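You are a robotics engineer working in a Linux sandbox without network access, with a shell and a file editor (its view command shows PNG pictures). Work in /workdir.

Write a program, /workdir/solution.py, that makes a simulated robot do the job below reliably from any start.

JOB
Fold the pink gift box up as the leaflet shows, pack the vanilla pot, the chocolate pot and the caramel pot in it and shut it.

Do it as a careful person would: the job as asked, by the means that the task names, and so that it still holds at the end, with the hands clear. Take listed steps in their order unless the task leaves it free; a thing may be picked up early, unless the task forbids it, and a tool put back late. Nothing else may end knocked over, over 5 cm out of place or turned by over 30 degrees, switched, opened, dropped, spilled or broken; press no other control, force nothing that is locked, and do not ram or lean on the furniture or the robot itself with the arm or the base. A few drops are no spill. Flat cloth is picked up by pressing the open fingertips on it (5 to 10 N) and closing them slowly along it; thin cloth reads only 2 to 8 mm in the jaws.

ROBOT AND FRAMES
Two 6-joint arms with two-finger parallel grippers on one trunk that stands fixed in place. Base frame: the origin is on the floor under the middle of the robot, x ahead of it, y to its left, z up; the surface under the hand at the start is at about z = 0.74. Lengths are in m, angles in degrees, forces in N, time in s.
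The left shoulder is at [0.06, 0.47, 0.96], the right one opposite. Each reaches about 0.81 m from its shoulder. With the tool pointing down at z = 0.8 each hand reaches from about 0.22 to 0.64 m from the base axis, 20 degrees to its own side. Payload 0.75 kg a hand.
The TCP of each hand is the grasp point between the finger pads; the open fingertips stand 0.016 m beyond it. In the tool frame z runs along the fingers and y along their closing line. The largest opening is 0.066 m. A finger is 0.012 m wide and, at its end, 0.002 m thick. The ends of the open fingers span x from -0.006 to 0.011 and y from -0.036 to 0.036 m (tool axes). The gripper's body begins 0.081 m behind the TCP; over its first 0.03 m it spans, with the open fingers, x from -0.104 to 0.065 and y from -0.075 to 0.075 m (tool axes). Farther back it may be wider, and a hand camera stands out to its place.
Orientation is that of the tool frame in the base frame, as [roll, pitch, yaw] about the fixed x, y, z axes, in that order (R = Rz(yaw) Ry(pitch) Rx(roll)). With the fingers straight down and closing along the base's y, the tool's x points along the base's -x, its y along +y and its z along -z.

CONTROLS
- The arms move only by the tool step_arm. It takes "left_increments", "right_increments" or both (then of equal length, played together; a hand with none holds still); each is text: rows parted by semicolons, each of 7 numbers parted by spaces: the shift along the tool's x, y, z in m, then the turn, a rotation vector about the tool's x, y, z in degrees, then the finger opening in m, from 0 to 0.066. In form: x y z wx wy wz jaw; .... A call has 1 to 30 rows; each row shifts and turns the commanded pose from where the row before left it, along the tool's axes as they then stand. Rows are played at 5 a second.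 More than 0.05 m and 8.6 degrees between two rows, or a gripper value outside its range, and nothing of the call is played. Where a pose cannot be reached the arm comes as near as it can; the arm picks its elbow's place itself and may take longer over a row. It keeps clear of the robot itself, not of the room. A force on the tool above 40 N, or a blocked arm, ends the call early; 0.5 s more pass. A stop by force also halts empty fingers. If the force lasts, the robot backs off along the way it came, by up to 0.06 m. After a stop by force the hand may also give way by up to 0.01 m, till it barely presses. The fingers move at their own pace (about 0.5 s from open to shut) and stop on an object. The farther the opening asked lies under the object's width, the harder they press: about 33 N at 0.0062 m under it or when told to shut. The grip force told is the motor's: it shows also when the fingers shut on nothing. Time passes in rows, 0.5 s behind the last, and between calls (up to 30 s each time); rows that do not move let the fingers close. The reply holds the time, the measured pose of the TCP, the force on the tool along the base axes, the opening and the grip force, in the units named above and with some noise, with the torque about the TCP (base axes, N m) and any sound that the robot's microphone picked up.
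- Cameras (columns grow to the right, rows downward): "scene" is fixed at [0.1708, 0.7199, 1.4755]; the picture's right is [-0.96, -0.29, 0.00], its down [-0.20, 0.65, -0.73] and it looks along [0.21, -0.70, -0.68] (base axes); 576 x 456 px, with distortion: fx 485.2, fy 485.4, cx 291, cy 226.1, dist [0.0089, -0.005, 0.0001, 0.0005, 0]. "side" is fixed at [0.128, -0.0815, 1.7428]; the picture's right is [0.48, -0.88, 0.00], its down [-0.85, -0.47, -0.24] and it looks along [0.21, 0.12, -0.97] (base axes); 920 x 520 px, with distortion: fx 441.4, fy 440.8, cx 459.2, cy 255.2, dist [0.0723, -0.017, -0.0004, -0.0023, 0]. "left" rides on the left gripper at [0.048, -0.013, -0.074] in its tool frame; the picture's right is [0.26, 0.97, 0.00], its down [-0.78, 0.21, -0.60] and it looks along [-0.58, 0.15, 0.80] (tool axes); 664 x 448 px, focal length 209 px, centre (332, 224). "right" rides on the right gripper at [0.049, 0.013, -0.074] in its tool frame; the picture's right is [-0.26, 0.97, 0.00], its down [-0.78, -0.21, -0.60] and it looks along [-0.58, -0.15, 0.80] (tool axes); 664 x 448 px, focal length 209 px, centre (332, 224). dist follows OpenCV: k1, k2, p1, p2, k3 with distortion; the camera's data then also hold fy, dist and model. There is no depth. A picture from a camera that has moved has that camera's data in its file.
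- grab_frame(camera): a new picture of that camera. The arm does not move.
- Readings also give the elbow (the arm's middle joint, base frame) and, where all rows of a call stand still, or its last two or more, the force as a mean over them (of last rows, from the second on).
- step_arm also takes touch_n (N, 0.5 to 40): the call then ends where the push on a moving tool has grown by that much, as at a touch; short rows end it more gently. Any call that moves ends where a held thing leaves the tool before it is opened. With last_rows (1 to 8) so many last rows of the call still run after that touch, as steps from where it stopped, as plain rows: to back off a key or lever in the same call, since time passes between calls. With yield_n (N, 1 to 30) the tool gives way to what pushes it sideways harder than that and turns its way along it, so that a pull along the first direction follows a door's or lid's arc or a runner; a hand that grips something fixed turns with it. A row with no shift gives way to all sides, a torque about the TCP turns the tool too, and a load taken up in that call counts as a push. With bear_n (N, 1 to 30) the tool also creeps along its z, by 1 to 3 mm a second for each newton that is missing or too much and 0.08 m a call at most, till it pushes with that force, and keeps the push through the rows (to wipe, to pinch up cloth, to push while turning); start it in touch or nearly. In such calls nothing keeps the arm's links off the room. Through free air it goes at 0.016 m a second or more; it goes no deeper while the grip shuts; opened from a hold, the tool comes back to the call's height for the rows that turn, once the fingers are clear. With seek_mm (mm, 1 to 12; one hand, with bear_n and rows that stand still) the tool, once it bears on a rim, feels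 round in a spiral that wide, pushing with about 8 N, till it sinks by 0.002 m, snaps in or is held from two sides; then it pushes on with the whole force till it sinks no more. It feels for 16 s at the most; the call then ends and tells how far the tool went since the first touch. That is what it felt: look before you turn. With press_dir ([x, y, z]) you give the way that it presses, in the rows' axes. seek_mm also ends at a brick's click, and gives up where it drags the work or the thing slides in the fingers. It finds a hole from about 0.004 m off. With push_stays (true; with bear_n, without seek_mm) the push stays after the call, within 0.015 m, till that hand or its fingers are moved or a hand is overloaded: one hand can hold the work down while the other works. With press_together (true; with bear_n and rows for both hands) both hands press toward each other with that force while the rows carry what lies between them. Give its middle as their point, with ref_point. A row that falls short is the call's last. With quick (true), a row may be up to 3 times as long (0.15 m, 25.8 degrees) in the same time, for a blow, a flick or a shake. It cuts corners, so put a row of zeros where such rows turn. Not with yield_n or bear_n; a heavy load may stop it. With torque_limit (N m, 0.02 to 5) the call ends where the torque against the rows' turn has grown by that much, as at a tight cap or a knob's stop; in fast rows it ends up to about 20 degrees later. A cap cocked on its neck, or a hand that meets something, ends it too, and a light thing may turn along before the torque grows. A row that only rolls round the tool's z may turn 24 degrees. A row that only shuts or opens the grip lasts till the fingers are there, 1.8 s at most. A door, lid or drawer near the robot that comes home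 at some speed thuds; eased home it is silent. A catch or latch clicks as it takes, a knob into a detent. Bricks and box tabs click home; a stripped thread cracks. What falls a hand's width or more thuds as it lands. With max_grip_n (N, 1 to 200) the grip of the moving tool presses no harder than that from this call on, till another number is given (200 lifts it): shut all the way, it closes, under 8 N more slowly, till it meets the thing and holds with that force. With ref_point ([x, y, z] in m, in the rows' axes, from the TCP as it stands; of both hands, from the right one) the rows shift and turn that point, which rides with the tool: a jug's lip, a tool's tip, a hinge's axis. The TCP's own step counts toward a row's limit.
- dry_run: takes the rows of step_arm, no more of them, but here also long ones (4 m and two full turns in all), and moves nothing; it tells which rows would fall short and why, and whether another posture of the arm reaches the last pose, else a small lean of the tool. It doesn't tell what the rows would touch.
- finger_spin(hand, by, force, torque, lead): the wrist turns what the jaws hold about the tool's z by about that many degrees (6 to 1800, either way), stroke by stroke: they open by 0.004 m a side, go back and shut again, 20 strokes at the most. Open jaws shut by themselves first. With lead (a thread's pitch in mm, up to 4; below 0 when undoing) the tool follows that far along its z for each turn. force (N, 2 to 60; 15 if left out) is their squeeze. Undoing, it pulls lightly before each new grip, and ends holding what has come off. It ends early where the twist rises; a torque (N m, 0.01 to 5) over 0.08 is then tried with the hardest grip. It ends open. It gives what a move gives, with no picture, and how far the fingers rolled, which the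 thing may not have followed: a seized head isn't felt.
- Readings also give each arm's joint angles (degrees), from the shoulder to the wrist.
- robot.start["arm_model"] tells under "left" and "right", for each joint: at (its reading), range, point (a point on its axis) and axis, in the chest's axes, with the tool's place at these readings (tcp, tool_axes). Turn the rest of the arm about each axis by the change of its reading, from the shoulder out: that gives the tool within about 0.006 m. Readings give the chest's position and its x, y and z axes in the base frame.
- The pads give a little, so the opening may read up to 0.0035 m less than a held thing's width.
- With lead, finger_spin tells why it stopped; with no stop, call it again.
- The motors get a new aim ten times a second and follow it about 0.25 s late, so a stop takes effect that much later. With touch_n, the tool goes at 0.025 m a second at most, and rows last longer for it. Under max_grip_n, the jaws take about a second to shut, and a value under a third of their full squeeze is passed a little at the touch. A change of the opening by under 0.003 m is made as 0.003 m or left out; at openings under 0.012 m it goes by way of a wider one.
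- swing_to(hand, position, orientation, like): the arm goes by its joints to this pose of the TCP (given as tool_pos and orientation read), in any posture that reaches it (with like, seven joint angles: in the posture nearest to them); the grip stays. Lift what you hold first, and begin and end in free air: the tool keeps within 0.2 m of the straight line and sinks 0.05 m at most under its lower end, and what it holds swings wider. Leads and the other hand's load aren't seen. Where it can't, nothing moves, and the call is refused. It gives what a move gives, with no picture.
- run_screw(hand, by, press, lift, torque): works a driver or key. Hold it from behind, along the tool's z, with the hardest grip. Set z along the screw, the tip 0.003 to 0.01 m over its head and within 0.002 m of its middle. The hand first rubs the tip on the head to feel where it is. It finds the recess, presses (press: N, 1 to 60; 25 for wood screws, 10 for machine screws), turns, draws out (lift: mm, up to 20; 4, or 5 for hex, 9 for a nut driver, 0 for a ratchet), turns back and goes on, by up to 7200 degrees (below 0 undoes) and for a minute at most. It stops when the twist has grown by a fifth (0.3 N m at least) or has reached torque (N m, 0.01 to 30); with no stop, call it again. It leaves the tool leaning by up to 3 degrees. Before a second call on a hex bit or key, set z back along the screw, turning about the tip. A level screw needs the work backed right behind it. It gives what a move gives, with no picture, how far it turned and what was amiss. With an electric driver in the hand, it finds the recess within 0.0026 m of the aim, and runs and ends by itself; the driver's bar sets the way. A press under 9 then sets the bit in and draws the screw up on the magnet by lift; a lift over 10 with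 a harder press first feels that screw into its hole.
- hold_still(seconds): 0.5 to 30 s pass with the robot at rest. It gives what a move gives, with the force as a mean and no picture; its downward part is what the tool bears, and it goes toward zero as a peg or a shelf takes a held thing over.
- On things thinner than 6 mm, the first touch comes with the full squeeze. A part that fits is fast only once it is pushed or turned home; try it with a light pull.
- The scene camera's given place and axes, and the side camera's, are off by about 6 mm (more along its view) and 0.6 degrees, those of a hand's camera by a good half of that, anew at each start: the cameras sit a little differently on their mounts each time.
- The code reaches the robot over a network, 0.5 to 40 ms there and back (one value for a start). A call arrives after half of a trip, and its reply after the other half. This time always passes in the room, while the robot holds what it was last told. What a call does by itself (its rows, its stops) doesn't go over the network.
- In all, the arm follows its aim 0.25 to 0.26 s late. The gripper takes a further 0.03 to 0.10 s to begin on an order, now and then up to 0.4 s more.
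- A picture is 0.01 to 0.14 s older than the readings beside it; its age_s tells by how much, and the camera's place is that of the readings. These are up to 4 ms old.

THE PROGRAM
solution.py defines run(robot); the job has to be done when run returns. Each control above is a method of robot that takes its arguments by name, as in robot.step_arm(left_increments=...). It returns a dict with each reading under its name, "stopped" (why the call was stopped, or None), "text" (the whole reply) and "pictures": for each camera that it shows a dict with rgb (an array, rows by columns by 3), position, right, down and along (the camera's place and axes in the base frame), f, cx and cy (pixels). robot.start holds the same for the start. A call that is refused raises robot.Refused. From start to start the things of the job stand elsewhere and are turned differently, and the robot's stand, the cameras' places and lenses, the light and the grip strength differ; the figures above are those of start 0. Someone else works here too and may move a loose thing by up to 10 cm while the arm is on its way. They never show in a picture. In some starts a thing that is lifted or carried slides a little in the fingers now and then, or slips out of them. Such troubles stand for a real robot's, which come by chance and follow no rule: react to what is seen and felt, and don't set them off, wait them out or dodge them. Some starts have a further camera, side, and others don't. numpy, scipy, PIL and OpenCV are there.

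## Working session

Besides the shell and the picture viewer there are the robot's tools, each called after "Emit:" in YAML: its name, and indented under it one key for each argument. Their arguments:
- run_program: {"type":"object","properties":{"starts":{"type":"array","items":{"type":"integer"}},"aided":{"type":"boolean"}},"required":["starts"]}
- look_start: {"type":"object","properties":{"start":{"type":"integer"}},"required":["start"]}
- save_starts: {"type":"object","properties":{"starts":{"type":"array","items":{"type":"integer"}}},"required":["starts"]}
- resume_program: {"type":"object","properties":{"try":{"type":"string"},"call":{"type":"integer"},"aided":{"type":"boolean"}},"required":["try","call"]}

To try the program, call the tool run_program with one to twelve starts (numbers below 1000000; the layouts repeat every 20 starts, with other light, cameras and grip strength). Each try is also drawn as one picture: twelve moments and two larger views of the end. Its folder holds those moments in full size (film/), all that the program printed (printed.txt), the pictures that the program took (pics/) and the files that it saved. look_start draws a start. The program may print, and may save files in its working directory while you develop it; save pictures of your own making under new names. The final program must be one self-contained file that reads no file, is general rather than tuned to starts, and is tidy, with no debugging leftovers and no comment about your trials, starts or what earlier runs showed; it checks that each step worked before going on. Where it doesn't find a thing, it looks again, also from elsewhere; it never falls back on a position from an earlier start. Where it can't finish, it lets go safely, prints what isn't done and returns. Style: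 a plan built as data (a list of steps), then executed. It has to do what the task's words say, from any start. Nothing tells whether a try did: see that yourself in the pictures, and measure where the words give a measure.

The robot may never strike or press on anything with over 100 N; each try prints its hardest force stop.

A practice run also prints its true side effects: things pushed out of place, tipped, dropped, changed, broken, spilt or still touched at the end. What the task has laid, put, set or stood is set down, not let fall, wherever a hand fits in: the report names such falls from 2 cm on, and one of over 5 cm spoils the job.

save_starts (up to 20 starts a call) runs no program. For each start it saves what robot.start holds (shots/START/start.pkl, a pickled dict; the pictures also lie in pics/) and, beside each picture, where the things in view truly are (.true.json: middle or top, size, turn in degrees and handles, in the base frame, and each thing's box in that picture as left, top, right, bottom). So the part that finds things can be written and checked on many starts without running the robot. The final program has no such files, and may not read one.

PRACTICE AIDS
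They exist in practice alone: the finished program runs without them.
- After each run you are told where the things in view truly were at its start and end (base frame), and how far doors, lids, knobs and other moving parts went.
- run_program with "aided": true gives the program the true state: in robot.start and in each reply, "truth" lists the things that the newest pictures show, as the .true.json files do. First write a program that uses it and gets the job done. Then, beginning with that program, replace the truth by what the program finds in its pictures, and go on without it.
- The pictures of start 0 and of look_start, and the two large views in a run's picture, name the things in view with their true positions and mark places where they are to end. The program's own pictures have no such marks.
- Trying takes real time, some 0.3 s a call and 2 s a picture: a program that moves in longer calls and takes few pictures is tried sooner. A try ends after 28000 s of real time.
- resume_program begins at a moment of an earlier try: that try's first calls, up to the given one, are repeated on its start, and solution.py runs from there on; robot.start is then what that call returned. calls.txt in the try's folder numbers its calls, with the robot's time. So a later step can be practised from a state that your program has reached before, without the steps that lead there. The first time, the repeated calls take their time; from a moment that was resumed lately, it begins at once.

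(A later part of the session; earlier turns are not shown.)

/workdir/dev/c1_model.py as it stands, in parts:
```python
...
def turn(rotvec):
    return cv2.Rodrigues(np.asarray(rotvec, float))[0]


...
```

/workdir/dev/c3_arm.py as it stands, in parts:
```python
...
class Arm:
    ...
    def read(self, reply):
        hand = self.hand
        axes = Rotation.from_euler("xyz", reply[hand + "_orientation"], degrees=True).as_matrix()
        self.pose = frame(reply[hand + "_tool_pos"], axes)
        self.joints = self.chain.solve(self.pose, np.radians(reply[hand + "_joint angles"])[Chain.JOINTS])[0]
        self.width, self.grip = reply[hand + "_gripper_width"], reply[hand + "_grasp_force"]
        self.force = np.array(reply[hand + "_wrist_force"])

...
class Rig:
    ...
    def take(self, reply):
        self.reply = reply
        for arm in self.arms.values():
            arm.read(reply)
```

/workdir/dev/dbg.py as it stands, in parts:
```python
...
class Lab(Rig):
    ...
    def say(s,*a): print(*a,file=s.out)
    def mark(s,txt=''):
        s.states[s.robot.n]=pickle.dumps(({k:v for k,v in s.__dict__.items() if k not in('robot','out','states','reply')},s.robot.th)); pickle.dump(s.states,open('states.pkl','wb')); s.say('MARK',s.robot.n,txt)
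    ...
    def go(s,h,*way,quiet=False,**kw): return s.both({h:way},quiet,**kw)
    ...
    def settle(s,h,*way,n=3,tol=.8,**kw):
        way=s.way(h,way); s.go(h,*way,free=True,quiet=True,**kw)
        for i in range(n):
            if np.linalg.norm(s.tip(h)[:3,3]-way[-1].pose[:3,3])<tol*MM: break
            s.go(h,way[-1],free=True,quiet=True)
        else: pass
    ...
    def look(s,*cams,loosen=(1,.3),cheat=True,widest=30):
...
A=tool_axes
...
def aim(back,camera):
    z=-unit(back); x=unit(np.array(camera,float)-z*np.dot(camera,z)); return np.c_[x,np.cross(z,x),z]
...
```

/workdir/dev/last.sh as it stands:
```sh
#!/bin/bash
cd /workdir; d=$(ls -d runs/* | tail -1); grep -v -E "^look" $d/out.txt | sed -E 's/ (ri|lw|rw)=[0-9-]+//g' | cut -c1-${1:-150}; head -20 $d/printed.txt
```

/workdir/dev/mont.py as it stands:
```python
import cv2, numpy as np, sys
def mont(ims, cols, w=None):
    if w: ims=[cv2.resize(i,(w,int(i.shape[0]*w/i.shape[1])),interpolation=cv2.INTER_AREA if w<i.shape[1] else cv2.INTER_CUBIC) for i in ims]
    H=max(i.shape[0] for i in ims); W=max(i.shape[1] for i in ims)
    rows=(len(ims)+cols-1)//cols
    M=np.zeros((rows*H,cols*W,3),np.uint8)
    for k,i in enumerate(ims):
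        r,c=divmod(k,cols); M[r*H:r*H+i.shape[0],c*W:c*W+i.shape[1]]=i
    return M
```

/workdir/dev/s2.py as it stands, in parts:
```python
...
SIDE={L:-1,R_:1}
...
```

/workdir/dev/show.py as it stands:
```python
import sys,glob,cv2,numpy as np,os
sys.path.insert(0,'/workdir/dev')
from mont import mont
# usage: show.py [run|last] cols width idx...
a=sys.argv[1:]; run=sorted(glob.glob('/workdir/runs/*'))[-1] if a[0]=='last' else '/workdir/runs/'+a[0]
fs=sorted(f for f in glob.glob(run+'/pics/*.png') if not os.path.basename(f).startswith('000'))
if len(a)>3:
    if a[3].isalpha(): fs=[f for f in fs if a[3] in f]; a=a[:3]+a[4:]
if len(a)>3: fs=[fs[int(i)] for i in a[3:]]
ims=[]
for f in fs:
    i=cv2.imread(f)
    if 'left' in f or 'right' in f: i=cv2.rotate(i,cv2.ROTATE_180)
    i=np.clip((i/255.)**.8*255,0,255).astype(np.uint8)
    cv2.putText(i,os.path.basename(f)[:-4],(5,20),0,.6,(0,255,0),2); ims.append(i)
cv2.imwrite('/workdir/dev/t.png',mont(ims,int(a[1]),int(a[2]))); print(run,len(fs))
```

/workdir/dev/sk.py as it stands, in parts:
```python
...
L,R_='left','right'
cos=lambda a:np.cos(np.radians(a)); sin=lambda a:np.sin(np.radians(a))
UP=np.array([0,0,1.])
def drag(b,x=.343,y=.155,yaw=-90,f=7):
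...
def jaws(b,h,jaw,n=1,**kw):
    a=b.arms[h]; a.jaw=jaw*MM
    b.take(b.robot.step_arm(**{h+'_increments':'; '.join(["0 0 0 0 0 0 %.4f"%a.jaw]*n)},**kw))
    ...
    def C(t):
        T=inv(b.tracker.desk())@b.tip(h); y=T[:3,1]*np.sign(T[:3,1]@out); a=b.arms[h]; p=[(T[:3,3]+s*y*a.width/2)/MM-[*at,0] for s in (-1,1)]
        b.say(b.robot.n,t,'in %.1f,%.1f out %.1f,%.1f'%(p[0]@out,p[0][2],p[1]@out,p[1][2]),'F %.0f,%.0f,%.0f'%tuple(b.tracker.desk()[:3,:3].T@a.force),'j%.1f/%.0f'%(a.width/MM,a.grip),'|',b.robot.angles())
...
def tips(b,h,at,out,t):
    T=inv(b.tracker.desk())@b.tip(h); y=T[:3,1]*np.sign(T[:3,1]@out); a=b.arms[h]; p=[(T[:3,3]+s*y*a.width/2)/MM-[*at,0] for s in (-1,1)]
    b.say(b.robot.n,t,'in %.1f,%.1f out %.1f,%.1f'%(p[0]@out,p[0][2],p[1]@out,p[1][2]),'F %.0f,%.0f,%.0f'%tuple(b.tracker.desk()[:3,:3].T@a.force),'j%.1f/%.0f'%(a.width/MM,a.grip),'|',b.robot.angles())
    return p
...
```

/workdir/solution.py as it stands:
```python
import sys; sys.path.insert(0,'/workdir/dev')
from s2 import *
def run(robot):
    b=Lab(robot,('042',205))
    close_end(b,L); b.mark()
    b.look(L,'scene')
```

```bash
cd /workdir; dev/last.sh; python dev/show.py last 2 600 -7 -5 -3 -2
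```

```text
206 l -195,-12,72 e 0.7,0.8,0.2 F -1,2,4 j0.0/22 | 361,172,741 -96 t0 B=67 F=66 lfe=80 li=24 lo=42 ro=1
207 l -170,-12,74 e -0.4,0.0,0.7 F -1,6,-3 j0.0/22 | 361,172,741 -96 t0 B=67 F=66 lbe=80 lfe=80 li=25 lo=42 lt=1 ro=1
208 l -150,-12,84 e 0.1,1.4,1.0 F -0,0,-6 j0.0/22 | 361,172,741 -96 t0 B=67 F=66 lbe=80 lfe=80 li=29 lo=51 lt=2 ro=1
209 l -130,-12,90 e -0.2,1.0,1.4 F -0,-6,1 j0.0/22 | 361,172,741 -96 t0 F=66 lbe=80 lfe=80 li=29 lo=63 lt=2 ro=1
210 l -120,-12,85 e -0.9,-0.2,-1.2 F 1,-0,2 j20.1/0 | 361,172,741 -96 t0 F=66 lbe=81 lfe=81 li=34 lo=72 lt=4 ro=1
211 l -112,-12,71 e 0.5,0.5,0.5 F 1,1,3 j44.9/0 | 361,172,741 -96 t0 F=66 lbe=82 lfe=82 li=49 lo=74 lt=8 ro=1
212 l -102,-12,58 e 0.1,-0.2,0.3 F -0,-2,4 j54.1/0 | 361,172,741 -96 t0 B=67 F=66 lbe=83 lfe=83 li=64 lo=76 lt=12 ro=1
213 l -93,-12,53 e 1.0,-0.7,0.5 F -1,-1,-4 j46.2/0 | 361,172,741 -96 t0 B=67 F=66 lbe=86 lfe=86 li=76 lo=82 lt=13 ro=1
214 l -88,-12,48 e -0.1,0.5,-0.1 F -1,0,-3 j41.1/1 | 361,172,741 -96 t0 B=67 F=66 lbe=88 lfe=88 li=91 lo=87 lt=11 ro=1
MARK 214 
217 l -88,-12,41 e 1.2,1.5,-0.0 F -3,-4,3 j38.4/0 | 361,172,741 -96 t0 B=67 F=66 lbe=89 lfe=89 li=106 lo=90 lt=10 ro=1
218 l -90,-12,35 e 0.2,0.7,-0.6 F -2,-4,2 j35.4/0 | 361,172,741 -96 t0 B=67 F=66 lbe=89 lfe=89 li=122 lo=89 lt=10 ro=1
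219 l -94,-12,28 e 1.9,1.8,2.2 F 1,-0,9 j27.5/3 | 361,172,741 -96 t0 B=67 F=66 lbe=91 lfe=91 li=125 lo=91 lt=15 ro=1
MARK 219 
222 l -97,-12,23 e 2.4,3.0,3.7 F -1,-1,13 j24.1/6 | 361,172,741 -96 t0 B=67 F=66 lbe=89 lfe=90 li=120 lo=90 lt=29 ro=1
223 l -100,-12,20 e 4.1,3.3,5.8 F 1,-3,15 j20.7/18 | 361,172,741 -96 t0 B=68 F=66 lbe=89 lfe=90 li=120 lo=90 lt=34 ro=1
MARK 223 
225 l -103,-12,18 e 4.1,3.4,5.9 F -0,-3,18 j16.0/23 | 361,172,741 -96 t0 B=68 F=66 lbe=89 lfe=90 li=121 lo=90 lt=40 ro=1
226 l -103,-12,110 e 0.1,-0.6,-0.3 F -1,0,-5 j23.8/0 | 361,172,741 -96 t0 B=68 F=66 lbe=80 lfe=80 li=69 lt=17
MARK 226 
/workdir/runs/043_start6 4
```

View /workdir/dev/t.png

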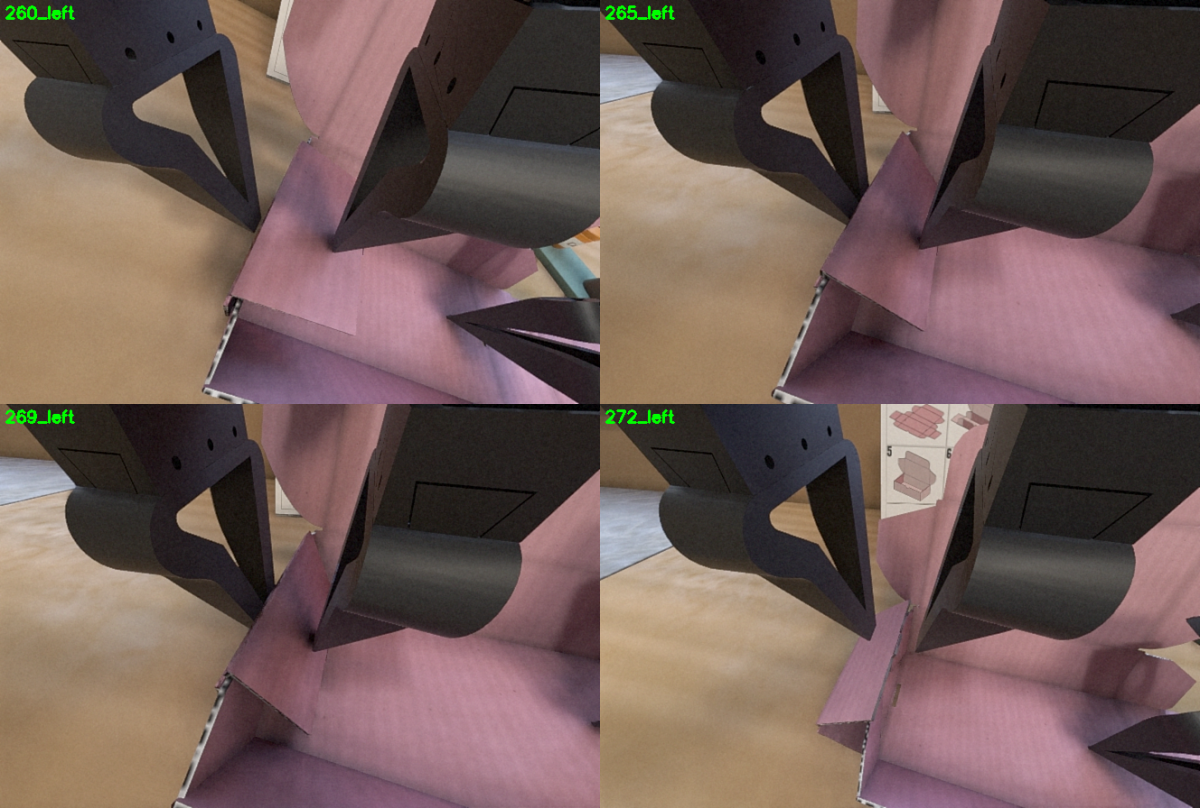

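```bash
cd /workdir; grep -n "def tips" -A8 dev/sk.py | head -20; cat runs/032_start6/solution.py; cat > dev/s3.py <<'E'
from dbg import *
from sk import L,R_,cos,sin,UP,drag,jaws,tips
X=np.array([1.,0,0]); SIDE={L:-1,R_:1}
def ramp(a,b,rate): return np.linspace(a,b,int(abs(b-a)/rate)+2)[1:]
def lifted(spot,d): return (np.add(spot[0],d if not np.isscalar(d) else (0,0,d)),)+tuple(spot[1:])
def back_off(spot,d): return (spot[0]-d*spot[1][:,2],)+tuple(spot[1:3])
def pry(b,h,edge,out,yaw,roll,grip,press):
    out=np.array([*out,0.]); heel=np.array([*edge,0])+out*(2.5-66); C=lambda t:tips(b,h,edge,out,t)
    def S(W,a,lift=0,jaw=None,f=0):
        y=out*cos(a)+UP*sin(a); Q=turn(np.cross(out,UP)*np.radians(a))
        return (heel-2*out+y*(2+W/2)+lift*UP,Q@A(yaw),W if jaw is None else jaw,f)
    b.settle(h,S(66,-1.3,50),n=1,max_grip_n=grip)
    b.look(h,loosen=(3,1.5))
    b.settle(h,S(66,-1.3,9),n=2)
    b.go(h,S(66,-1.3,1.5),S(66,-1.3,f=press),step=.004,quiet=True); C('press')
    jaws(b,h,42,n=4); C('pinch')
    W=b.arms[h].width/MM; a=-1.3; ok=W>55
    for angles in (np.r_[ramp(-1.3,1,.25),ramp(1,3,.5),ramp(3,14,1)],ramp(14,roll,1.5)):
        if not ok: break
        b.go(h,*[S(W-7*(t/42)**2,t,jaw=42,f=press) for t in angles],quiet=True); a=angles[-1]; C('roll %.0f'%a)
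        ok=b.arms[h].width/MM>47
    if ok: b.go(h,*[S(W-7*(a/42)**2,a,jaw=42,f=press)]*20,quiet=True)
    W=b.arms[h].width/MM
    b.go(h,*[S(W+(66-W)*min(1,2*k),a+(1-a)*k,f=press*.7) for k in np.linspace(0,1,int(max(a,8)/4)+2)],quiet=True); C('back')
    return ok,S
def wall_frame(wall,t):
    m=1 if wall=='back' else -1
    return np.array([0,m*51,.75]),np.array([0,m*cos(t),sin(t)]),np.array([0,-m*sin(t),cos(t)])
def presser(wall,t,gap=0,f=0):
    o,e,n=wall_frame(wall,t)
    return (o+75*X+42*e-(2.5+gap)*n,A(-80,20,10 if wall=='back' else -8),0,f*n)
def take_over(b,wall,t):
    b.go(R_,lifted(presser(wall,t,12),60),far=True,free=True,quiet=True)
    b.settle(R_,presser(wall,t,8),n=1)
    b.go(R_,presser(wall,t,0,2),step=.004)
def press_over(b,wall,t,top):
    b.go(R_,*[presser(wall,a,0,4) for a in ramp(t,top,3)])
    b.take(b.robot.hold_still(seconds=8))
    b.go(R_,*[presser(wall,a,0,1) for a in ramp(top,100,4)],presser(wall,97,10),lifted(presser(wall,97,25),(70,0,60)))
def scoop(b,h,S,edge,hinge,out,yaw,over,press=14):
    out=np.array([*out,0.]); C=lambda t:tips(b,h,edge,out,t)
    b.go(h,*[S(W,1,f=press) for W in ramp(66,16,4)],quiet=True,max_grip_n=15); C('scoop')
    def P(t,jaw,r=7): return (np.array([*hinge,.75])+r*(out*cos(t)+UP*sin(t)),turn(np.cross(out,UP)*np.radians(t-90))@A(yaw),jaw)
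    b.go(h,S(16,1,1.5),P(90,16),P(90,0),P(90,0),P(90,0),quiet=True,max_grip_n=25); C('clamp')
    b.go(h,*[P(t,0) for t in ramp(90,over,5)],quiet=True); C('over')
    take_over(b,'front',over-3)
    b.go(h,P(over,8),P(over,8,15),P(over,12,30),P(over,16,80),max_grip_n=200)
    b.go(h,lifted(P(over,16,80),(-80,0,40)))
    press_over(b,'front',over-3,162)
def flat(b,h,edge,hinge,out,yaw,roll,grip,press,over):
    for k in range(4):
        ok,S=pry(b,h,edge,out,yaw,roll,grip,press)
        if ok and over: return scoop(b,h,S,edge,hinge,out,yaw,over)
        b.go(h,S(66,1,1.5),S(66,1,10),S(66,0,80),quiet=True); b.say(b.robot.angles())
        if ok: return
def wall_axes(t,tilt,rise=0):
    e=np.array([0,cos(t),sin(t)]); n=np.cross(X,e)
    return aim(cos(rise)*(sin(tilt)*e-cos(tilt)*X)+sin(rise)*n,e),e,n
def under(t,u=-80,s=115,w=6,W=60):
    R,e,n=wall_axes(t,np.interp(t,[0,90],[0,35]),np.interp(t,[0,45,90],[36,18,12])); y=R[:,1]*np.sign(R[:,1]@n)
    return (np.array([u,51,w*cos(min(t,90))])+s*e+y*W/2,R,W)
def ear_grip(t,W=0,out=0,u=-134,s=26,tilt=45):
    R,e,n=wall_axes(t,tilt); return (np.array([u,51,.75])+s*e-out*R[:,2],R,W)
def press_on(b,h,at,R,f=14):
    b.go(h,([*at,130],R,0),far=True,free=True,quiet=True)
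    b.go(h,([*at,15],R,0),free=True,quiet=True)
    b.go(h,([*at,1.5],R,0),([*at,1,],R,0,f),step=.006)
def raise_back(b):
    b.go(L,lifted(under(0,-170),(0,0,90)),far=True,free=True,quiet=True)
    b.settle(L,lifted(under(0,-165),30),n=1); b.look(L,loosen=(2,1))
    Rh=A(180,22,-18); press_on(b,R_,(75,0),Rh)
    b.settle(L,under(0,-160))
    b.go(L,under(0,-80),step=.008)
    for t0 in (0,30,60):
        b.go(L,*[under(t) for t in range(t0+5,t0+31,5)])
    b.take(b.robot.hold_still(seconds=8))
    b.go(L,*[under(t) for t in range(85,45,-5)],under(50,-190),lifted(under(50,-210),40))
    b.go(R_,([75,0,1.5],Rh,0),([75,-5,30],Rh,0),([100,-30,130],Rh,0),([280,-30,170],Rh,0))
def overfold_back(b,t0=55,top=132):
    b.go(L,ear_grip(t0,50,70),far=True,free=True,quiet=True); b.look(L,loosen=(2,1))
    b.settle(L,ear_grip(t0,50,30),n=1)
    b.settle(L,ear_grip(t0,50),n=1)
    b.go(L,*[ear_grip(t0,W) for W in (35,20,10,0,0,0)],max_grip_n=200)
    for a,c in ((t0,90),(90,115),(115,top)):
        b.go(L,*[ear_grip(t) for t in ramp(a,c,4)])
    b.mark()
    take_over(b,'back',top-2)
    b.go(L,ear_grip(top,10),ear_grip(top,10,20),ear_grip(top,14,70))
    b.go(L,lifted(ear_grip(top,14,70),(-50,0,40)))
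    press_over(b,'back',top-2,162)
def ear_push(h,wall,t,phi,r=39):
    k=SIDE[h]; m=1 if wall=='back' else -1; o,e,n=wall_frame(wall,t)
    r=np.interp(phi,[0,50],[r+2,r]); s=np.interp(phi,[0,90],[22,13])
    p=o+k*103.5*X+s*e+r*(k*X*cos(phi)+n*sin(phi))
    W=np.interp(phi,[10,70,100,115],[60 if m>0 else 40,25,20,0])
    R=A(-k*np.interp(phi,[0,150],[88,75 if h==L else 62]),k*np.interp(phi,[20,150],[28,34] if m>0 else [24,30]),np.interp(phi,[0,60,130],[-4,-12,-25] if m>0 else [-6,-2,8]))
    y=R[:,1]*np.sign(R[:,1]@n)
    return (p+y*W/2,R,W)
def fold_ear(b,h,wall,top=132):
    t=b.robot.th[wall]['now']; S=lambda phi:ear_push(h,wall,t,phi); k=SIDE[h]; p,R,W=S(-14)
    b.go(h,(p-60*R[:,2],R,W),far=True,free=True,quiet=True)
    b.look(h,loosen=(2,1))
    b.settle(h,(p-30*R[:,2],R,W),n=0); b.settle(h,S(-14),n=1)
    for a,c in ((-14,20),(20,60),(60,100),(100,top)):
        if not b.go(h,*[S(x) for x in ramp(a,c,8)],free=True): return
    b.take(b.robot.hold_still(seconds=8))
    p,R,W=S(90); b.go(h,*[S(a)[:2] for a in ramp(top,90,10)],(p-55*R[:,2],R),(p-80*R[:,2]+(k*50,-20,10),R),free=True)
def e2(a): return np.array([cos(a),sin(a)])
def inner_point(to,ab,r): return np.array([105.8,.75])+55.9*e2(to)+5*e2(to+5)+r*e2(ab)
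def end_spot(h,o,w,W,lean,jaw=None):
    k=SIDE[h]; lv=np.interp(lean,[0,30],[-9,0]) if h==L else np.interp(o,[75,150],[-22,-4]) if lean>5 else -22
    p=np.array([k*(o+W/2*cos(lean)),-12,w-W/2*sin(lean)])
    return (p,turn((0,k*np.radians(lean),0))@A(0 if h==L else 180,0,lv),W if jaw is None else jaw)
def outer_tip(h,p,W,lean,jaw=None): return end_spot(h,*(np.array(p)-W*e2(-lean)),W,lean,jaw)
def lift_end(b,h,top=80):
    p,R,W=outer_tip(h,(230,7),30,27)
    b.go(h,(p+(0,0,110),R,W),far=True,free=True,quiet=True); b.look(h,loosen=(2,1))
    b.settle(h,(p+(0,0,15),R,W),n=0); b.settle(h,(p,R,W),n=1)
    b.go(h,*[outer_tip(h,inner_point(np.interp(a,[25,63],[0,4]),a,54.3)-17*e2(63),30,27) for a in ramp(22,63,4)])
    g=inner_point(4,63,39)
    b.go(h,*[outer_tip(h,g,W,27) for W in (20,10,1)],end_spot(h,*g,0,27),end_spot(h,*g,0,27),max_grip_n=200)
    S=lambda to:end_spot(h,*inner_point(to,np.interp(to,[4,40,80],[63,75,90]),39),0,90-np.interp(to,[4,40,80],[63,75,90]))
    b.go(h,*[S(t) for t in ramp(4,45,4)]); b.go(h,*[S(t) for t in ramp(45,top,4)])
    b.take(b.robot.hold_still(seconds=8))
    p,R,W=S(48); b.go(h,*[S(t) for t in ramp(top,48,6)],(p,R,40),(p-40*R[:,2],R,40))
END_PATH=[(170,74,0,25),(150,84,0,27),(130,90,0,30),(112,91,20,36),(96,87,45,44),(83,77,54,44),(74,66,46,34),(69,55,41,20),(69,44,39,8),(73,35,35,0),(79,28,29,0),(85,23,23,0),(92,20,16,0)]
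def close_end(b,h):
    p,R,W=end_spot(h,195,72,0,25)
    b.go(h,(p+(0,0,60),R,0),(p,R,0),free=True)
    for i,P in enumerate(END_PATH):
        if not b.go(h,end_spot(h,*P),step=.006,swing=4,free=i<7,quiet=i<5): return
        if i==7: b.mark()
    b.mark(); b.look(h)
    b.go(h,end_spot(h,100,18,6,0,0),end_spot(h,100,18,6,0,0),end_spot(h,100,18,6,0,0))
    b.go(h,end_spot(h,100,18,6,0,24),end_spot(h,100,110,6,0,24))
E
```

```text
125:def tips(b,h,at,out,t):
126-    T=inv(b.tracker.desk())@b.tip(h); y=T[:3,1]*np.sign(T[:3,1]@out); a=b.arms[h]; p=[(T[:3,3]+s*y*a.width/2)/MM-[*at,0] for s in (-1,1)]
127-    b.say(b.robot.n,t,'in %.1f,%.1f out %.1f,%.1f'%(p[0]@out,p[0][2],p[1]@out,p[1][2]),'F %.0f,%.0f,%.0f'%tuple(b.tracker.desk()[:3,:3].T@a.force),'j%.1f/%.0f'%(a.width/MM,a.grip),'|',b.robot.angles())
128-    return p
129-def stroke3(b,h,at,out,yaw,roll,grip=8,press=14,Wo=66,gap=2.5,a0=-1.3,part=15):
130-    out=np.array([*out,0.]); heel=np.array([*at,1.5])+out*(gap-Wo-2); C=lambda t:tips(b,h,at,out,t)
131-    def S(W,a,lift=0,jaw=None,f=0,slip=0):
132-        y=out*cos(a)+UP*sin(a); Q=turn(np.cross(out,UP)*np.radians(a))
133-        return (heel+out*slip+y*(2+W/2)+lift*UP,Q@A(yaw),W if jaw is None else jaw,f)
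import sys; sys.path.insert(0,'/workdir/dev')
from s2 import *
def run(robot):
    b=Lab(robot)
    drag(b,.338,.178)
    b.go(R_,([330,0,200],A(0,15,0)),quiet=True); b.mark()
    flat(b,L,(30,-106.8),(30,-51),(0,-1),90,36,12,20,138); b.mark()
    flat(b,L,(-146.8,169),None,(-1,0),0,28,5,16,0); b.mark()
    flat(b,L,(221,-22),(165,-22),(1,0),0,42,6,16,0); b.mark()
    flat(b,L,(-221,22),(-165,22),(-1,0),0,42,6,16,0); b.mark()
```

```bash
cd /workdir; cat > solution.py <<'E'
import sys; sys.path.insert(0,'/workdir/dev')
from s3 import *
def run(robot):
    b=Lab(robot)
    drag(b,.338,.178)
    b.go(R_,([330,0,200],A(0,15,0)),quiet=True); b.mark()
    flat(b,L,(-30,-106.8),(-30,-51),(0,-1),90,36,12,20,132); b.mark()
E
```

```text
(no output)
```

Emit:
run_program:
  starts: [6]
  aided: true

```text
start 6: the program ran to its end; ended at 86 s after 37 calls; force stops 1, the hardest at 40 N; side effects: none; picture: runs/044_start6/film.png
truly, at the start (base frame, m): pink gift box middle [0.35, 0.163, 0.741], turned -108.0 degrees; vanilla pot middle [0.341, -0.184, 0.771], turned -87.0 degrees; pink gift box inside top [0.354, 0.161, 0.742], turned -108.0 degrees; chocolate pot middle [0.428, -0.161, 0.771], turned -75.0 degrees; caramel pot middle [0.515, -0.138, 0.771], turned -63.0 degrees; pink gift box front wall middle [0.275, 0.187, 0.741], turned to 0.0 degrees (shut 90.0, open 0.0); pink gift box back wall middle [0.425, 0.138, 0.741], turned to -0.0 degrees (shut 90.0, open 0.0); pink gift box right outer wall middle [0.308, 0.035, 0.741], turned to -0.0 degrees (shut 90.0, open 0.0); pink gift box right front ear middle [0.237, 0.068, 0.741], turned to -0.0 degrees (shut 90.0, open 0.0); pink gift box right back ear middle [0.384, 0.019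, 0.741], turned to 0.0 degrees (shut 90.0, open 0.0); pink gift box right wall top middle [0.299, 0.007, 0.741], turned to -0.0 degrees (shut 90.0, open 0.0); pot board middle [0.428, -0.161, 0.745], turned -75.0 degrees; pink gift box right inner wall middle [0.289, -0.022, 0.741], turned to -0.0 degrees (shut 90.0, open 0.0); pink gift box lid middle [0.499, 0.113, 0.741], turned to -0.0 degrees (shut 90.0, open 0.0); pink gift box left outer wall middle [0.392, 0.29, 0.741], turned to -0.0 degrees (shut 90.0, open 0.0); pink gift box right lid wing middle [0.463, 0.001, 0.741], turned to 0.0 degrees (shut 90.0, open 0.0)
truly, at the end (base frame, m): pink gift box middle [0.408, 0.175, 0.741], turned -83.0 degrees; vanilla pot middle [0.341, -0.184, 0.771], turned -87.0 degrees; pink gift box inside top [0.412, 0.175, 0.742], turned -83.0 degrees; chocolate pot middle [0.428, -0.161, 0.771], turned -75.0 degrees; caramel pot middle [0.515, -0.138, 0.771], turned -63.0 degrees; pink gift box left front ear middle [0.323, 0.29, 0.76], turned to 0.0 degrees (shut 90.0, open 0.0); pink gift box left outer wall middle [0.391, 0.308, 0.741], turned to 0.0 degrees (shut 90.0, open 0.0); pink gift box left wall top middle [0.387, 0.338, 0.741], turned to -0.2 degrees (shut 90.0, open 0.0); pink gift box right front ear middle [0.355, 0.041, 0.76], turned to 0.0 degrees (shut 90.0, open 0.0); pink gift box left inner wall middle [0.383, 0.367, 0.741], turned to 0.1 degrees (shut 90.0, open 0.0); pink gift box front wall middle [0.338, 0.166, 0.761], turned to 46.0 degrees (shut 90.0, open 0.0); pink gift box left back ear middle [0.469, 0.309, 0.741], turned to 0.1 degrees (shut 90.0, open 0.0); pink gift box back wall middle [0.486, 0.185, 0.741], turned to 0.1 degrees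 (shut 90.0, open 0.0); pink gift box right outer wall middle [0.425, 0.042, 0.741], turned to 0.0 degrees (shut 90.0, open 0.0); pink gift box right wall top middle [0.428, 0.012, 0.741], turned to -0.2 degrees (shut 90.0, open 0.0); pink gift box right inner wall middle [0.432, -0.018, 0.741], turned to 0.2 degrees (shut 90.0, open 0.0)
truly, parts that move: pink gift box front wall turns from 90 (shut) to 0 (open) degrees: 0 at the start, 0 to 80.4 on the way, 46 at the end; pink gift box back wall turns from 90 (shut) to 0 (open) degrees: -0 at the start, -0.1 to 1.2 on the way, 0.1 at the end; pink gift box right outer wall turns from 90 (shut) to 0 (open) degrees: -0 at the start, -0.1 to 0.2 on the way, 0 at the end; pink gift box right front ear turns from 90 (shut) to 0 (open) degrees: -0 at the start, -0 to -0 on the way, 0 at the end; pink gift box right back ear turns from 90 (shut) to 0 (open) degrees: 0 at the start, 0 to 0.2 on the way, 0.2 at the end; pink gift box right wall top turns from 90 (shut) to 0 (open) degrees: -0 at the start, -0.3 to -0 on the way, -0.2 at the end; pink gift box right inner wall turns from 90 (shut) to 0 (open) degrees: -0 at the start, -0 to 0.4 on the way, 0.2 at the end; pink gift box lid turns from 90 (shut) to 0 (open) degrees: -0 at the start, -0 to -0 on the way, 0 at the end
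```

```bash
cd /workdir; dev/last.sh
```

```text
8 l -185,15,1 e -0.6,-1.8,-2.8 F 0,-1,13 j0.0/20 | 350,163,741 -108 t0 
8 r 185,15,1 e 0.8,0.5,-0.8 F -1,1,11 j0.0/22 | 350,163,741 -108 t0 
9 l -191,-58,-1 e -0.4,1.4,0.8 F -2,1,2 j0.0/20 | 345,175,741 -92 t0 
9 r 161,59,1 e 2.4,4.2,-0.1 F 8,-1,15 j0.0/22 | 345,175,741 -92 t0 
guess [339.7 175.9 740.2] -89.38886547893837
MARK 13 
20 press in -62.9,-0.9 out 2.7,-2.3 F 1,-1,24 j65.6/0 | 345,175,741 -92 t0 
21 pinch in -62.1,-1.3 out -0.9,-2.5 F -1,-3,22 j61.2/10 | 345,175,741 -92 t0 
22 roll 14 in -62.1,-0.8 out -3.4,14.0 F -6,-7,24 j60.5/10 | 345,175,741 -92 t0 F=17
23 roll 36 in -57.6,0.3 out -13.4,33.3 F -6,-10,27 j55.1/8 | 345,175,741 -92 t0 F=40
25 back in -62.3,-0.8 out 3.0,0.5 F 4,3,5 j65.3/0 | 352,174,741 -92 t0 F=16
STOP stopped in row 11 (left hand): the force on the tool passed its limit at 40 N (the readings are from after the
26 scoop in -62.6,0.2 out -13.6,1.7 F 0,-0,8 j49.0/11 | 354,172,741 -92 t0 F=19 lo=1
27 clamp in -68.8,18.0 out -50.4,17.6 F 2,0,8 j18.4/23 | 380,168,741 -92 t0 F=39
28 over in -87.5,28.2 out -73.5,39.5 F -6,-2,36 j18.0/21 | 382,167,741 -91 t0 F=79
32 r 75,-27,35 e -1.9,-2.8,2.3 F 11,-8,7 j0.0/22 | 381,167,741 -91 t0 F=80
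STOP stopped in row 6 (left hand): the held thing left the tool; the commanded pose is now the measured one
33 l -30,3,60 e 3.8,-6.6,-0.9 F -0,-1,-0 j15.6/0 | 394,172,743 -84 t2 B=1 F=63
34 l -110,3,100 e 2.4,5.6,6.2 F 4,8,-3 j15.6/0 | 394,172,743 -84 t2 F=63
35 r 75,-12,16 e -0.5,-3.3,0.1 F 7,-6,4 j0.0/22 | 407,175,741 -83 t0 F=58
37 r 145,-73,106 e -1.9,0.3,6.4 F -9,3,-2 j0.0/22 | 408,175,741 -83 t0 F=46
MARK 37 
```

```bash
cd /workdir; python - <<'E'
s=open('dev/s3.py').read()
a=s.index("    W=b.arms[h].width/MM\n    b.go(h,*[S(W+(66"); b=s.index("def wall_frame")
s=s[:a]+'''    W=b.arms[h].width/MM; Wo=min(66,W+7)
    b.go(h,S(W,a,0.5,jaw=W,f=press*.3),S(Wo,a,4),S(Wo,a,10),S(Wo,a*.5,45),S(66,0,80),quiet=True); C('off')
    return ok
'''+s[b:]
a=s.index("def scoop("); b=s.index("def wall_axes")
s=s[:a]+'''def flat(b,h,edge,out,yaw,roll,grip,press):
    for k in range(4):
        if pry(b,h,edge,out,yaw,roll,grip,press): return
def front_push(t,gap=0,f=0):
    o,e,n=wall_frame('front',t); R=A(0,-8,0)
    if t<70: p=o+55.8*e-13*np.array([0,-cos(70),sin(70)])*(1,1,1)+(0,1,0)
    else: p=o+42.8*e+1*n*np.interp(t,[70,110],[1,-1])
    p=p+(-45,-5*np.interp(t,[150,165],[1,.5])-gap,0)
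    return (p,R,0,f*n)
def fold_front(b,t0=17,top=162):
    p,R,W,_=front_push(t0,10)
    b.go(L,(p+(0,0,70),R,0),far=True,free=True,quiet=True); b.look(L,loosen=(2,1))
    b.settle(L,(p+(0,0,15),R,0),n=0); b.settle(L,(p,R,0),n=1)
    for a,c in ((t0-2,45),(45,70),(70,110),(110,140),(140,top)):
        if not b.go(L,*[front_push(t,0,np.interp(t,[20,160],[1,4])) for t in ramp(a,c,3)]): return
    b.take(b.robot.hold_still(seconds=8))
    b.go(L,*[front_push(t,0,1) for t in ramp(top,100,4)],front_push(97,10),lifted(front_push(97,15),70))
'''+s[b:]
open('dev/s3.py','w').write(s)
E
cat > solution.py <<'E'
import sys; sys.path.insert(0,'/workdir/dev')
from s3 import *
def run(robot):
    b=Lab(robot,('044',13))
    Rh=A(-70,22,-10); press_on(b,R_,(75,25),Rh)
    flat(b,L,(-40,-106.8),(0,-1),90,38,12,20); b.mark()
    fold_front(b); b.mark()
    flat(b,L,(-146.8,169),(-1,0),0,28,5,16); b.mark()
    flat(b,L,(-221,22),(-1,0),0,42,6,16); b.mark()
    b.go(R_,([75,25,1.5],Rh,0),([75,25,30],Rh,0),([100,0,130],Rh,0),([330,0,200],A(0,15,0)),quiet=True)
    b.go(L,([0,0,160],A(0)),quiet=True)
    flat(b,L,(221,-22),(1,0),0,42,6,18); b.mark()
E
```

```text
(no output)
```

Emit:
resume_program:
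  try: "044_start6"
  call: 13
  aided: true

```text
start 6: the program ran to its end; ended at 236 s after 85 calls; force stops 0; side effects: none; picture: runs/045_start6/film.png
truly, at the start (base frame, m): pink gift box middle [0.35, 0.163, 0.741], turned -108.0 degrees; vanilla pot middle [0.341, -0.184, 0.771], turned -87.0 degrees; pink gift box inside top [0.354, 0.161, 0.742], turned -108.0 degrees; chocolate pot middle [0.428, -0.161, 0.771], turned -75.0 degrees; caramel pot middle [0.515, -0.138, 0.771], turned -63.0 degrees; pink gift box front wall middle [0.275, 0.187, 0.741], turned to 0.0 degrees (shut 90.0, open 0.0); pink gift box back wall middle [0.425, 0.138, 0.741], turned to -0.0 degrees (shut 90.0, open 0.0); pink gift box right outer wall middle [0.308, 0.035, 0.741], turned to -0.0 degrees (shut 90.0, open 0.0); pink gift box right front ear middle [0.237, 0.068, 0.741], turned to -0.0 degrees (shut 90.0, open 0.0); pink gift box right back ear middle [0.384, 0.019, 0.741], turned to 0.0 degrees (shut 90.0, open 0.0); pink gift box right wall top middle [0.299, 0.007, 0.741], turned to -0.0 degrees (shut 90.0, open 0.0); pot board middle [0.428, -0.161, 0.745], turned -75.0 degrees; pink gift box right inner wall middle [0.289, -0.022, 0.741], turned to -0.0 degrees (shut 90.0, open 0.0); pink gift box lid middle [0.499, 0.113, 0.741], turned to -0.0 degrees (shut 90.0, open 0.0); pink gift box left outer wall middle [0.392, 0.29, 0.741], turned to -0.0 degrees (shut 90.0, open 0.0); pink gift box right lid wing middle [0.463, 0.001, 0.741], turned to 0.0 degrees (shut 90.0, open 0.0)
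truly, at the end (base frame, m): pink gift box middle [0.35, 0.177, 0.741], turned -95.0 degrees; vanilla pot middle [0.341, -0.184, 0.771], turned -87.0 degrees; pink gift box inside top [0.354, 0.176, 0.742], turned -95.0 degrees; chocolate pot middle [0.428, -0.161, 0.771], turned -75.0 degrees; caramel pot middle [0.515, -0.138, 0.771], turned -63.0 degrees; pink gift box right inner wall middle [0.335, -0.014, 0.753], turned to 24.3 degrees (shut 90.0, open 0.0); pink gift box right wall top middle [0.337, 0.013, 0.741], turned to 1.2 degrees (shut 90.0, open 0.0); pink gift box right front ear middle [0.278, 0.06, 0.768], turned to -31.9 degrees (shut 90.0, open 0.0); pink gift box right outer wall middle [0.339, 0.043, 0.741], turned to -0.0 degrees (shut 90.0, open 0.0); pink gift box right back ear middle [0.417, 0.045, 0.741], turned to 0.1 degrees (shut 90.0, open 0.0); pot board middle [0.428, -0.161, 0.745], turned -75.0 degrees; pink gift box front wall middle [0.3, 0.181, 0.769], turned to 92.0 degrees (shut 90.0, open 0.0); pink gift box right lid wing middle [0.498, 0.046, 0.741], turned to 0.1 degrees (shut 90.0, open 0.0); pink gift box back wall middle [0.429, 0.17, 0.741], turned to -0.0 degrees (shut 90.0, open 0.0); pink gift box lid middle [0.506, 0.164, 0.741], turned to 0.1 degrees (shut 90.0, open 0.0); pink gift box left front ear middle [0.298, 0.303, 0.768], turned to -31.9 degrees (shut 90.0, open 0.0)
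truly, parts that move: pink gift box front wall turns from 90 (shut) to 0 (open) degrees: 0 at the start, 0 to 157.8 on the way, 92 at the end; pink gift box back wall turns from 90 (shut) to 0 (open) degrees: -0 at the start, -0.1 to 0.3 on the way, -0 at the end; pink gift box right outer wall turns from 90 (shut) to 0 (open) degrees: -0 at the start, -0.2 to 0.1 on the way, -0 at the end; pink gift box right front ear turns from 90 (shut) to 0 (open) degrees: -0 at the start, -59.7 to 0.1 on the way, -31.9 at the end; pink gift box right back ear turns from 90 (shut) to 0 (open) degrees: 0 at the start, 0 to 0.1 on the way, 0.1 at the end; pink gift box right wall top turns from 90 (shut) to 0 (open) degrees: -0 at the start, -0.3 to 8.5 on the way, 1.2 at the end; pink gift box right inner wall turns from 90 (shut) to 0 (open) degrees: -0 at the start, -0 to 49.5 on the way, 24.3 at the end; pink gift box lid turns from 90 (shut) to 0 (open) degrees: -0 at the start, -0.3 to 0.1 on the way, 0.1 at the end
```

```bash
cd /workdir; dev/last.sh
```

```text
16 r 75,25,1 e 1.6,1.3,-0.2 F 6,-3,23 j0.0/22 | 346,175,741 -92 t0 
23 press in -62.1,-1.5 out 2.8,-2.8 F -2,-4,31 j64.9/0 | 346,176,741 -92 t0 
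24 pinch in -61.5,-1.3 out -0.3,-2.8 F -1,-2,31 j61.2/11 | 345,176,741 -92 t0 
25 roll 14 in -61.5,-1.1 out -3.2,13.9 F -6,-7,28 j60.2/10 | 345,176,741 -92 t0 F=17
26 roll 38 in -56.7,-0.1 out -14.2,34.4 F -5,-11,29 j54.7/10 | 345,176,741 -92 t0 F=42
28 off in -64.2,81.0 out 1.8,81.1 F 5,5,-2 j66.0/0 | 346,176,741 -92 t0 F=18
MARK 28 
34 l -45,-90,28 e -0.4,-4.1,-1.7 F -2,-6,-6 j0.0/15 | 349,176,741 -93 t0 F=45
35 l -45,-70,41 e 0.5,0.3,0.6 F -1,-2,-6 j0.0/15 | 350,176,741 -94 t0 F=74
36 l -45,-42,41 e -0.2,2.6,1.6 F -3,-6,2 j0.0/15 | 350,176,741 -94 t0 F=105
37 l -45,-24,29 e -0.7,0.9,-0.0 F -2,-6,4 j0.0/15 | 350,177,741 -94 t0 F=132
38 l -45,-14,15 e -0.4,-0.6,1.7 F -6,-9,16 j0.0/15 | 350,176,741 -94 t0 F=153 lfe=-32 rfe=-32
40 l -45,-66,113 e 0.6,2.1,1.0 F 1,-0,-4 j0.0/15 | 350,176,741 -94 t0 F=94 lfe=-32 rfe=-32
MARK 40 
47 press in -63.4,-2.6 out 2.5,-4.4 F -0,1,22 j66.0/0 | 350,177,741 -94 t0 F=94 rfe=-32
48 pinch in -63.1,-2.9 out -0.5,-4.5 F -1,-4,21 j62.6/6 | 350,177,741 -94 t0 F=94 rfe=-32
49 roll 14 in -62.2,-2.5 out -19.3,7.9 F 1,-0,14 j44.2/0 | 350,177,741 -94 t0 F=94 rfe=-32
50 off in -63.2,81.6 out 2.8,81.6 F 4,10,-2 j66.0/0 | 350,177,741 -94 t0 F=94 rfe=-32
57 press in -61.7,-2.5 out 4.3,-3.9 F -1,-3,18 j66.0/0 | 350,177,741 -94 t0 F=94 rfe=-32
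58 pinch in -61.3,-2.3 out -0.9,-3.8 F 1,0,20 j60.5/6 | 350,177,741 -94 t0 F=94 rfe=-32
59 roll 14 in -61.2,-2.1 out -21.3,7.7 F 1,-2,14 j41.1/0 | 350,177,741 -94 t0 F=94 rfe=-32
60 off in -61.4,80.5 out 4.2,80.5 F 2,7,-2 j65.6/0 | 350,177,741 -94 t0 F=94 rfe=-32
67 press in -61.6,-2.0 out 3.6,-3.3 F 0,-1,18 j65.3/0 | 350,177,741 -94 t0 F=94 rfe=-32
68 pinch in -61.6,-2.0 out -1.2,-3.4 F 0,-2,19 j60.5/3 | 350,177,741 -94 t0 F=93 rfe=-32
69 roll 14 in -61.6,-2.1 out -3.9,12.5 F -3,-8,19 j59.5/3 | 350,177,741 -94 t0 F=93 rfe=-32
70 roll 28 in -61.4,-2.1 out -10.7,25.1 F -4,-8,20 j57.5/4 | 350,177,741 -94 t0 F=93 rfe=-32
72 off in -63.9,83.7 out 2.1,84.1 F 4,11,-2 j66.0/0 | 350,177,741 -94 t0 F=93 rfe=-32
MARK 72 
79 press in -62.4,-1.3 out 3.6,-2.5 F -1,3,17 j66.0/0 | 350,177,741 -94 t0 lfe=-32 lt=1 rfe=-32
80 pinch in -62.5,-1.4 out -0.3,-2.8 F 1,2,18 j62.2/7 | 350,177,741 -94 t0 lfe=-32 lt=1 rfe=-32
81 roll 14 in -62.4,-1.2 out -2.8,14.0 F -3,-6,20 j61.5/5 | 350,177,741 -94 t0 lfe=-32 li=10 lt=9 rfe=-32
82 roll 42 in -59.2,-0.2 out -18.7,37.5 F -6,-7,18 j55.4/5 | 350,177,741 -94 t0 lfe=-32 li=48 lt=2 rfe=-32
84 off in -62.4,79.7 out 3.6,80.2 F 2,7,-3 j66.0/0 | 350,177,741 -94 t0 F=93 li=24 rfe=-32
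MARK 84 
93 press in -63.1,0.5 out 2.4,-0.9 F -8,-4,27 j65.6/0 | 350,176,741 -94 t0 F=93 rfe=-32
94 pinch in -61.0,0.4 out 2.2,-0.9 F -6,-4,27 j63.2/6 | 350,174,741 -94 t0 F=93 rfe=-32 rt=1
95 roll 14 in -60.9,1.2 out -0.2,16.6 F 11,6,13 j62.6/6 | 350,174,741 -94 t0 F=93 lfe=-32 rfe=-32 rt=8
96 roll 42 in -60.6,2.6 out -16.6,42.3 F 1,-1,27 j59.2/4 | 350,176,741 -94 t0 F=93 lfe=-32 rfe=-32 rt=4
98 off in -61.6,78.3 out 3.7,78.7 F -9,-6,1 j65.3/0 | 350,177,741 -95 t0 F=92 lfe=-32 rfe=-32 rt=1
MARK 98 
```

```bash
cd /workdir; python - <<'E'
s=open('dev/s3.py').read()
a=s.index("def front_push("); b=s.index("def fold_front")
s=s[:a]+'''def front_push(t,gap=0,f=0):
    o,e,n=wall_frame('front',t); R=A(0,-8,0)
    p=o+55.8*e-13.3*wall_frame('front',max(t,110))[1]+(-45,np.interp(t,[20,60],[-4,-5.5])-gap,np.interp(t,[110,150],[0,1]))
    return (p,R,0,f*n)
'''+s[b:]
s=s.replace("def fold_front(b,t0=17,top=162)","def fold_front(b,t0=17,top=153)").replace("press_over(b,'back',top-2,162)","press_over(b,'back',top-2,153)")
open('dev/s3.py','w').write(s)
E
cat > solution.py <<'E'
import sys; sys.path.insert(0,'/workdir/dev')
from s3 import *
def run(robot):
    b=Lab(robot,('045',28)); Rh=A(-70,22,-10)
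    fold_front(b); b.mark(); out=b.out; b.out=open('more.txt','w')
    flat(b,L,(-146.8,169),(-1,0),0,28,6,18); b.mark()
    flat(b,L,(-221,22),(-1,0),0,42,6,16); b.mark()
    b.go(R_,([75,25,1.5],Rh,0),([75,25,30],Rh,0),([100,0,130],Rh,0),([330,0,200],A(0,15,0)),quiet=True)
    b.go(L,([0,0,160],A(0)),quiet=True)
    flat(b,L,(221,-22),(1,0),0,42,6,18); b.out=out; b.mark()
    raise_back(b); b.mark()
    overfold_back(b); b.mark()
E
```

```text
(no output)
```

Emit:
resume_program:
  try: "045_start6"
  call: 28
  aided: true

```text
start 6: the program ran to its end; ended at 306 s after 95 calls; force stops 0; side effects: none; picture: runs/046_start6/film.png
truly, at the start (base frame, m): pink gift box middle [0.35, 0.163, 0.741], turned -108.0 degrees; vanilla pot middle [0.341, -0.184, 0.771], turned -87.0 degrees; pink gift box inside top [0.354, 0.161, 0.742], turned -108.0 degrees; chocolate pot middle [0.428, -0.161, 0.771], turned -75.0 degrees; caramel pot middle [0.515, -0.138, 0.771], turned -63.0 degrees; pink gift box front wall middle [0.275, 0.187, 0.741], turned to 0.0 degrees (shut 90.0, open 0.0); pink gift box back wall middle [0.425, 0.138, 0.741], turned to -0.0 degrees (shut 90.0, open 0.0); pink gift box right outer wall middle [0.308, 0.035, 0.741], turned to -0.0 degrees (shut 90.0, open 0.0); pink gift box right front ear middle [0.237, 0.068, 0.741], turned to -0.0 degrees (shut 90.0, open 0.0); pink gift box right back ear middle [0.384, 0.019, 0.741], turned to 0.0 degrees (shut 90.0, open 0.0); pink gift box right wall top middle [0.299, 0.007, 0.741], turned to -0.0 degrees (shut 90.0, open 0.0); pot board middle [0.428, -0.161, 0.745], turned -75.0 degrees; pink gift box right inner wall middle [0.289, -0.022, 0.741], turned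 to -0.0 degrees (shut 90.0, open 0.0); pink gift box lid middle [0.499, 0.113, 0.741], turned to -0.0 degrees (shut 90.0, open 0.0); pink gift box left outer wall middle [0.392, 0.29, 0.741], turned to -0.0 degrees (shut 90.0, open 0.0); pink gift box right lid wing middle [0.463, 0.001, 0.741], turned to 0.0 degrees (shut 90.0, open 0.0)
truly, at the end (base frame, m): pink gift box middle [0.27, 0.205, 0.741], turned -121.0 degrees; vanilla pot middle [0.341, -0.184, 0.771], turned -87.0 degrees; pink gift box inside top [0.273, 0.203, 0.742], turned -121.0 degrees; chocolate pot middle [0.428, -0.161, 0.771], turned -75.0 degrees; caramel pot middle [0.515, -0.138, 0.771], turned -63.0 degrees; pink gift box left inner wall middle [0.37, 0.369, 0.75], turned to 19.5 degrees (shut 90.0, open 0.0); pink gift box left wall top middle [0.356, 0.345, 0.741], turned to -1.1 degrees (shut 90.0, open 0.0); pink gift box right lid wing middle [0.276, 0.063, 0.844], turned to 1.4 degrees (shut 90.0, open 0.0); pink gift box left outer wall middle [0.34, 0.319, 0.741], turned to 0.1 degrees (shut 90.0, open 0.0); pink gift box left front ear middle [0.271, 0.352, 0.75], turned to 0.8 degrees (shut 90.0, open 0.0); pink gift box tuck flap middle [0.354, 0.154, 0.915], turned to 0.3 degrees (shut 90.0, open 0.0); pink gift box left lid wing middle [0.393, 0.267, 0.846], turned to 19.3 degrees (shut 90.0, open 0.0); pink gift box left back ear middle [0.385, 0.282, 0.766], turned to 1.3 degrees (shut 90.0, open 0.0); pink gift box lid middle [0.338, 0.164, 0.843], turned to 1.2 degrees (shut 90.0, open 0.0); pink gift box right back ear middle [0.254, 0.067, 0.766], turned to 0.1 degrees (shut 90.0, open 0.0); pot board middle [0.428, -0.161, 0.745], turned -75.0 degrees
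truly, parts that move: pink gift box front wall turns from 90 (shut) to 0 (open) degrees: 0 at the start, 0 to 41.6 on the way, 18.4 at the end; pink gift box back wall turns from 90 (shut) to 0 (open) degrees: -0 at the start, -0.1 to 130.8 on the way, 78 at the end; pink gift box right outer wall turns from 90 (shut) to 0 (open) degrees: -0 at the start, -0.2 to 0.1 on the way, 0 at the end; pink gift box right front ear turns from 90 (shut) to 0 (open) degrees: -0 at the start, -0 to 0.1 on the way, 0 at the end; pink gift box right back ear turns from 90 (shut) to 0 (open) degrees: 0 at the start, 0 to 0.1 on the way, 0.1 at the end; pink gift box right wall top turns from 90 (shut) to 0 (open) degrees: -0 at the start, -0.3 to 8 on the way, 0.9 at the end; pink gift box right inner wall turns from 90 (shut) to 0 (open) degrees: -0 at the start, -0 to 46.4 on the way, 21.7 at the end; pink gift box lid turns from 90 (shut) to 0 (open) degrees: -0 at the start, -0.3 to 6.7 on the way, 1.2 at the end
```

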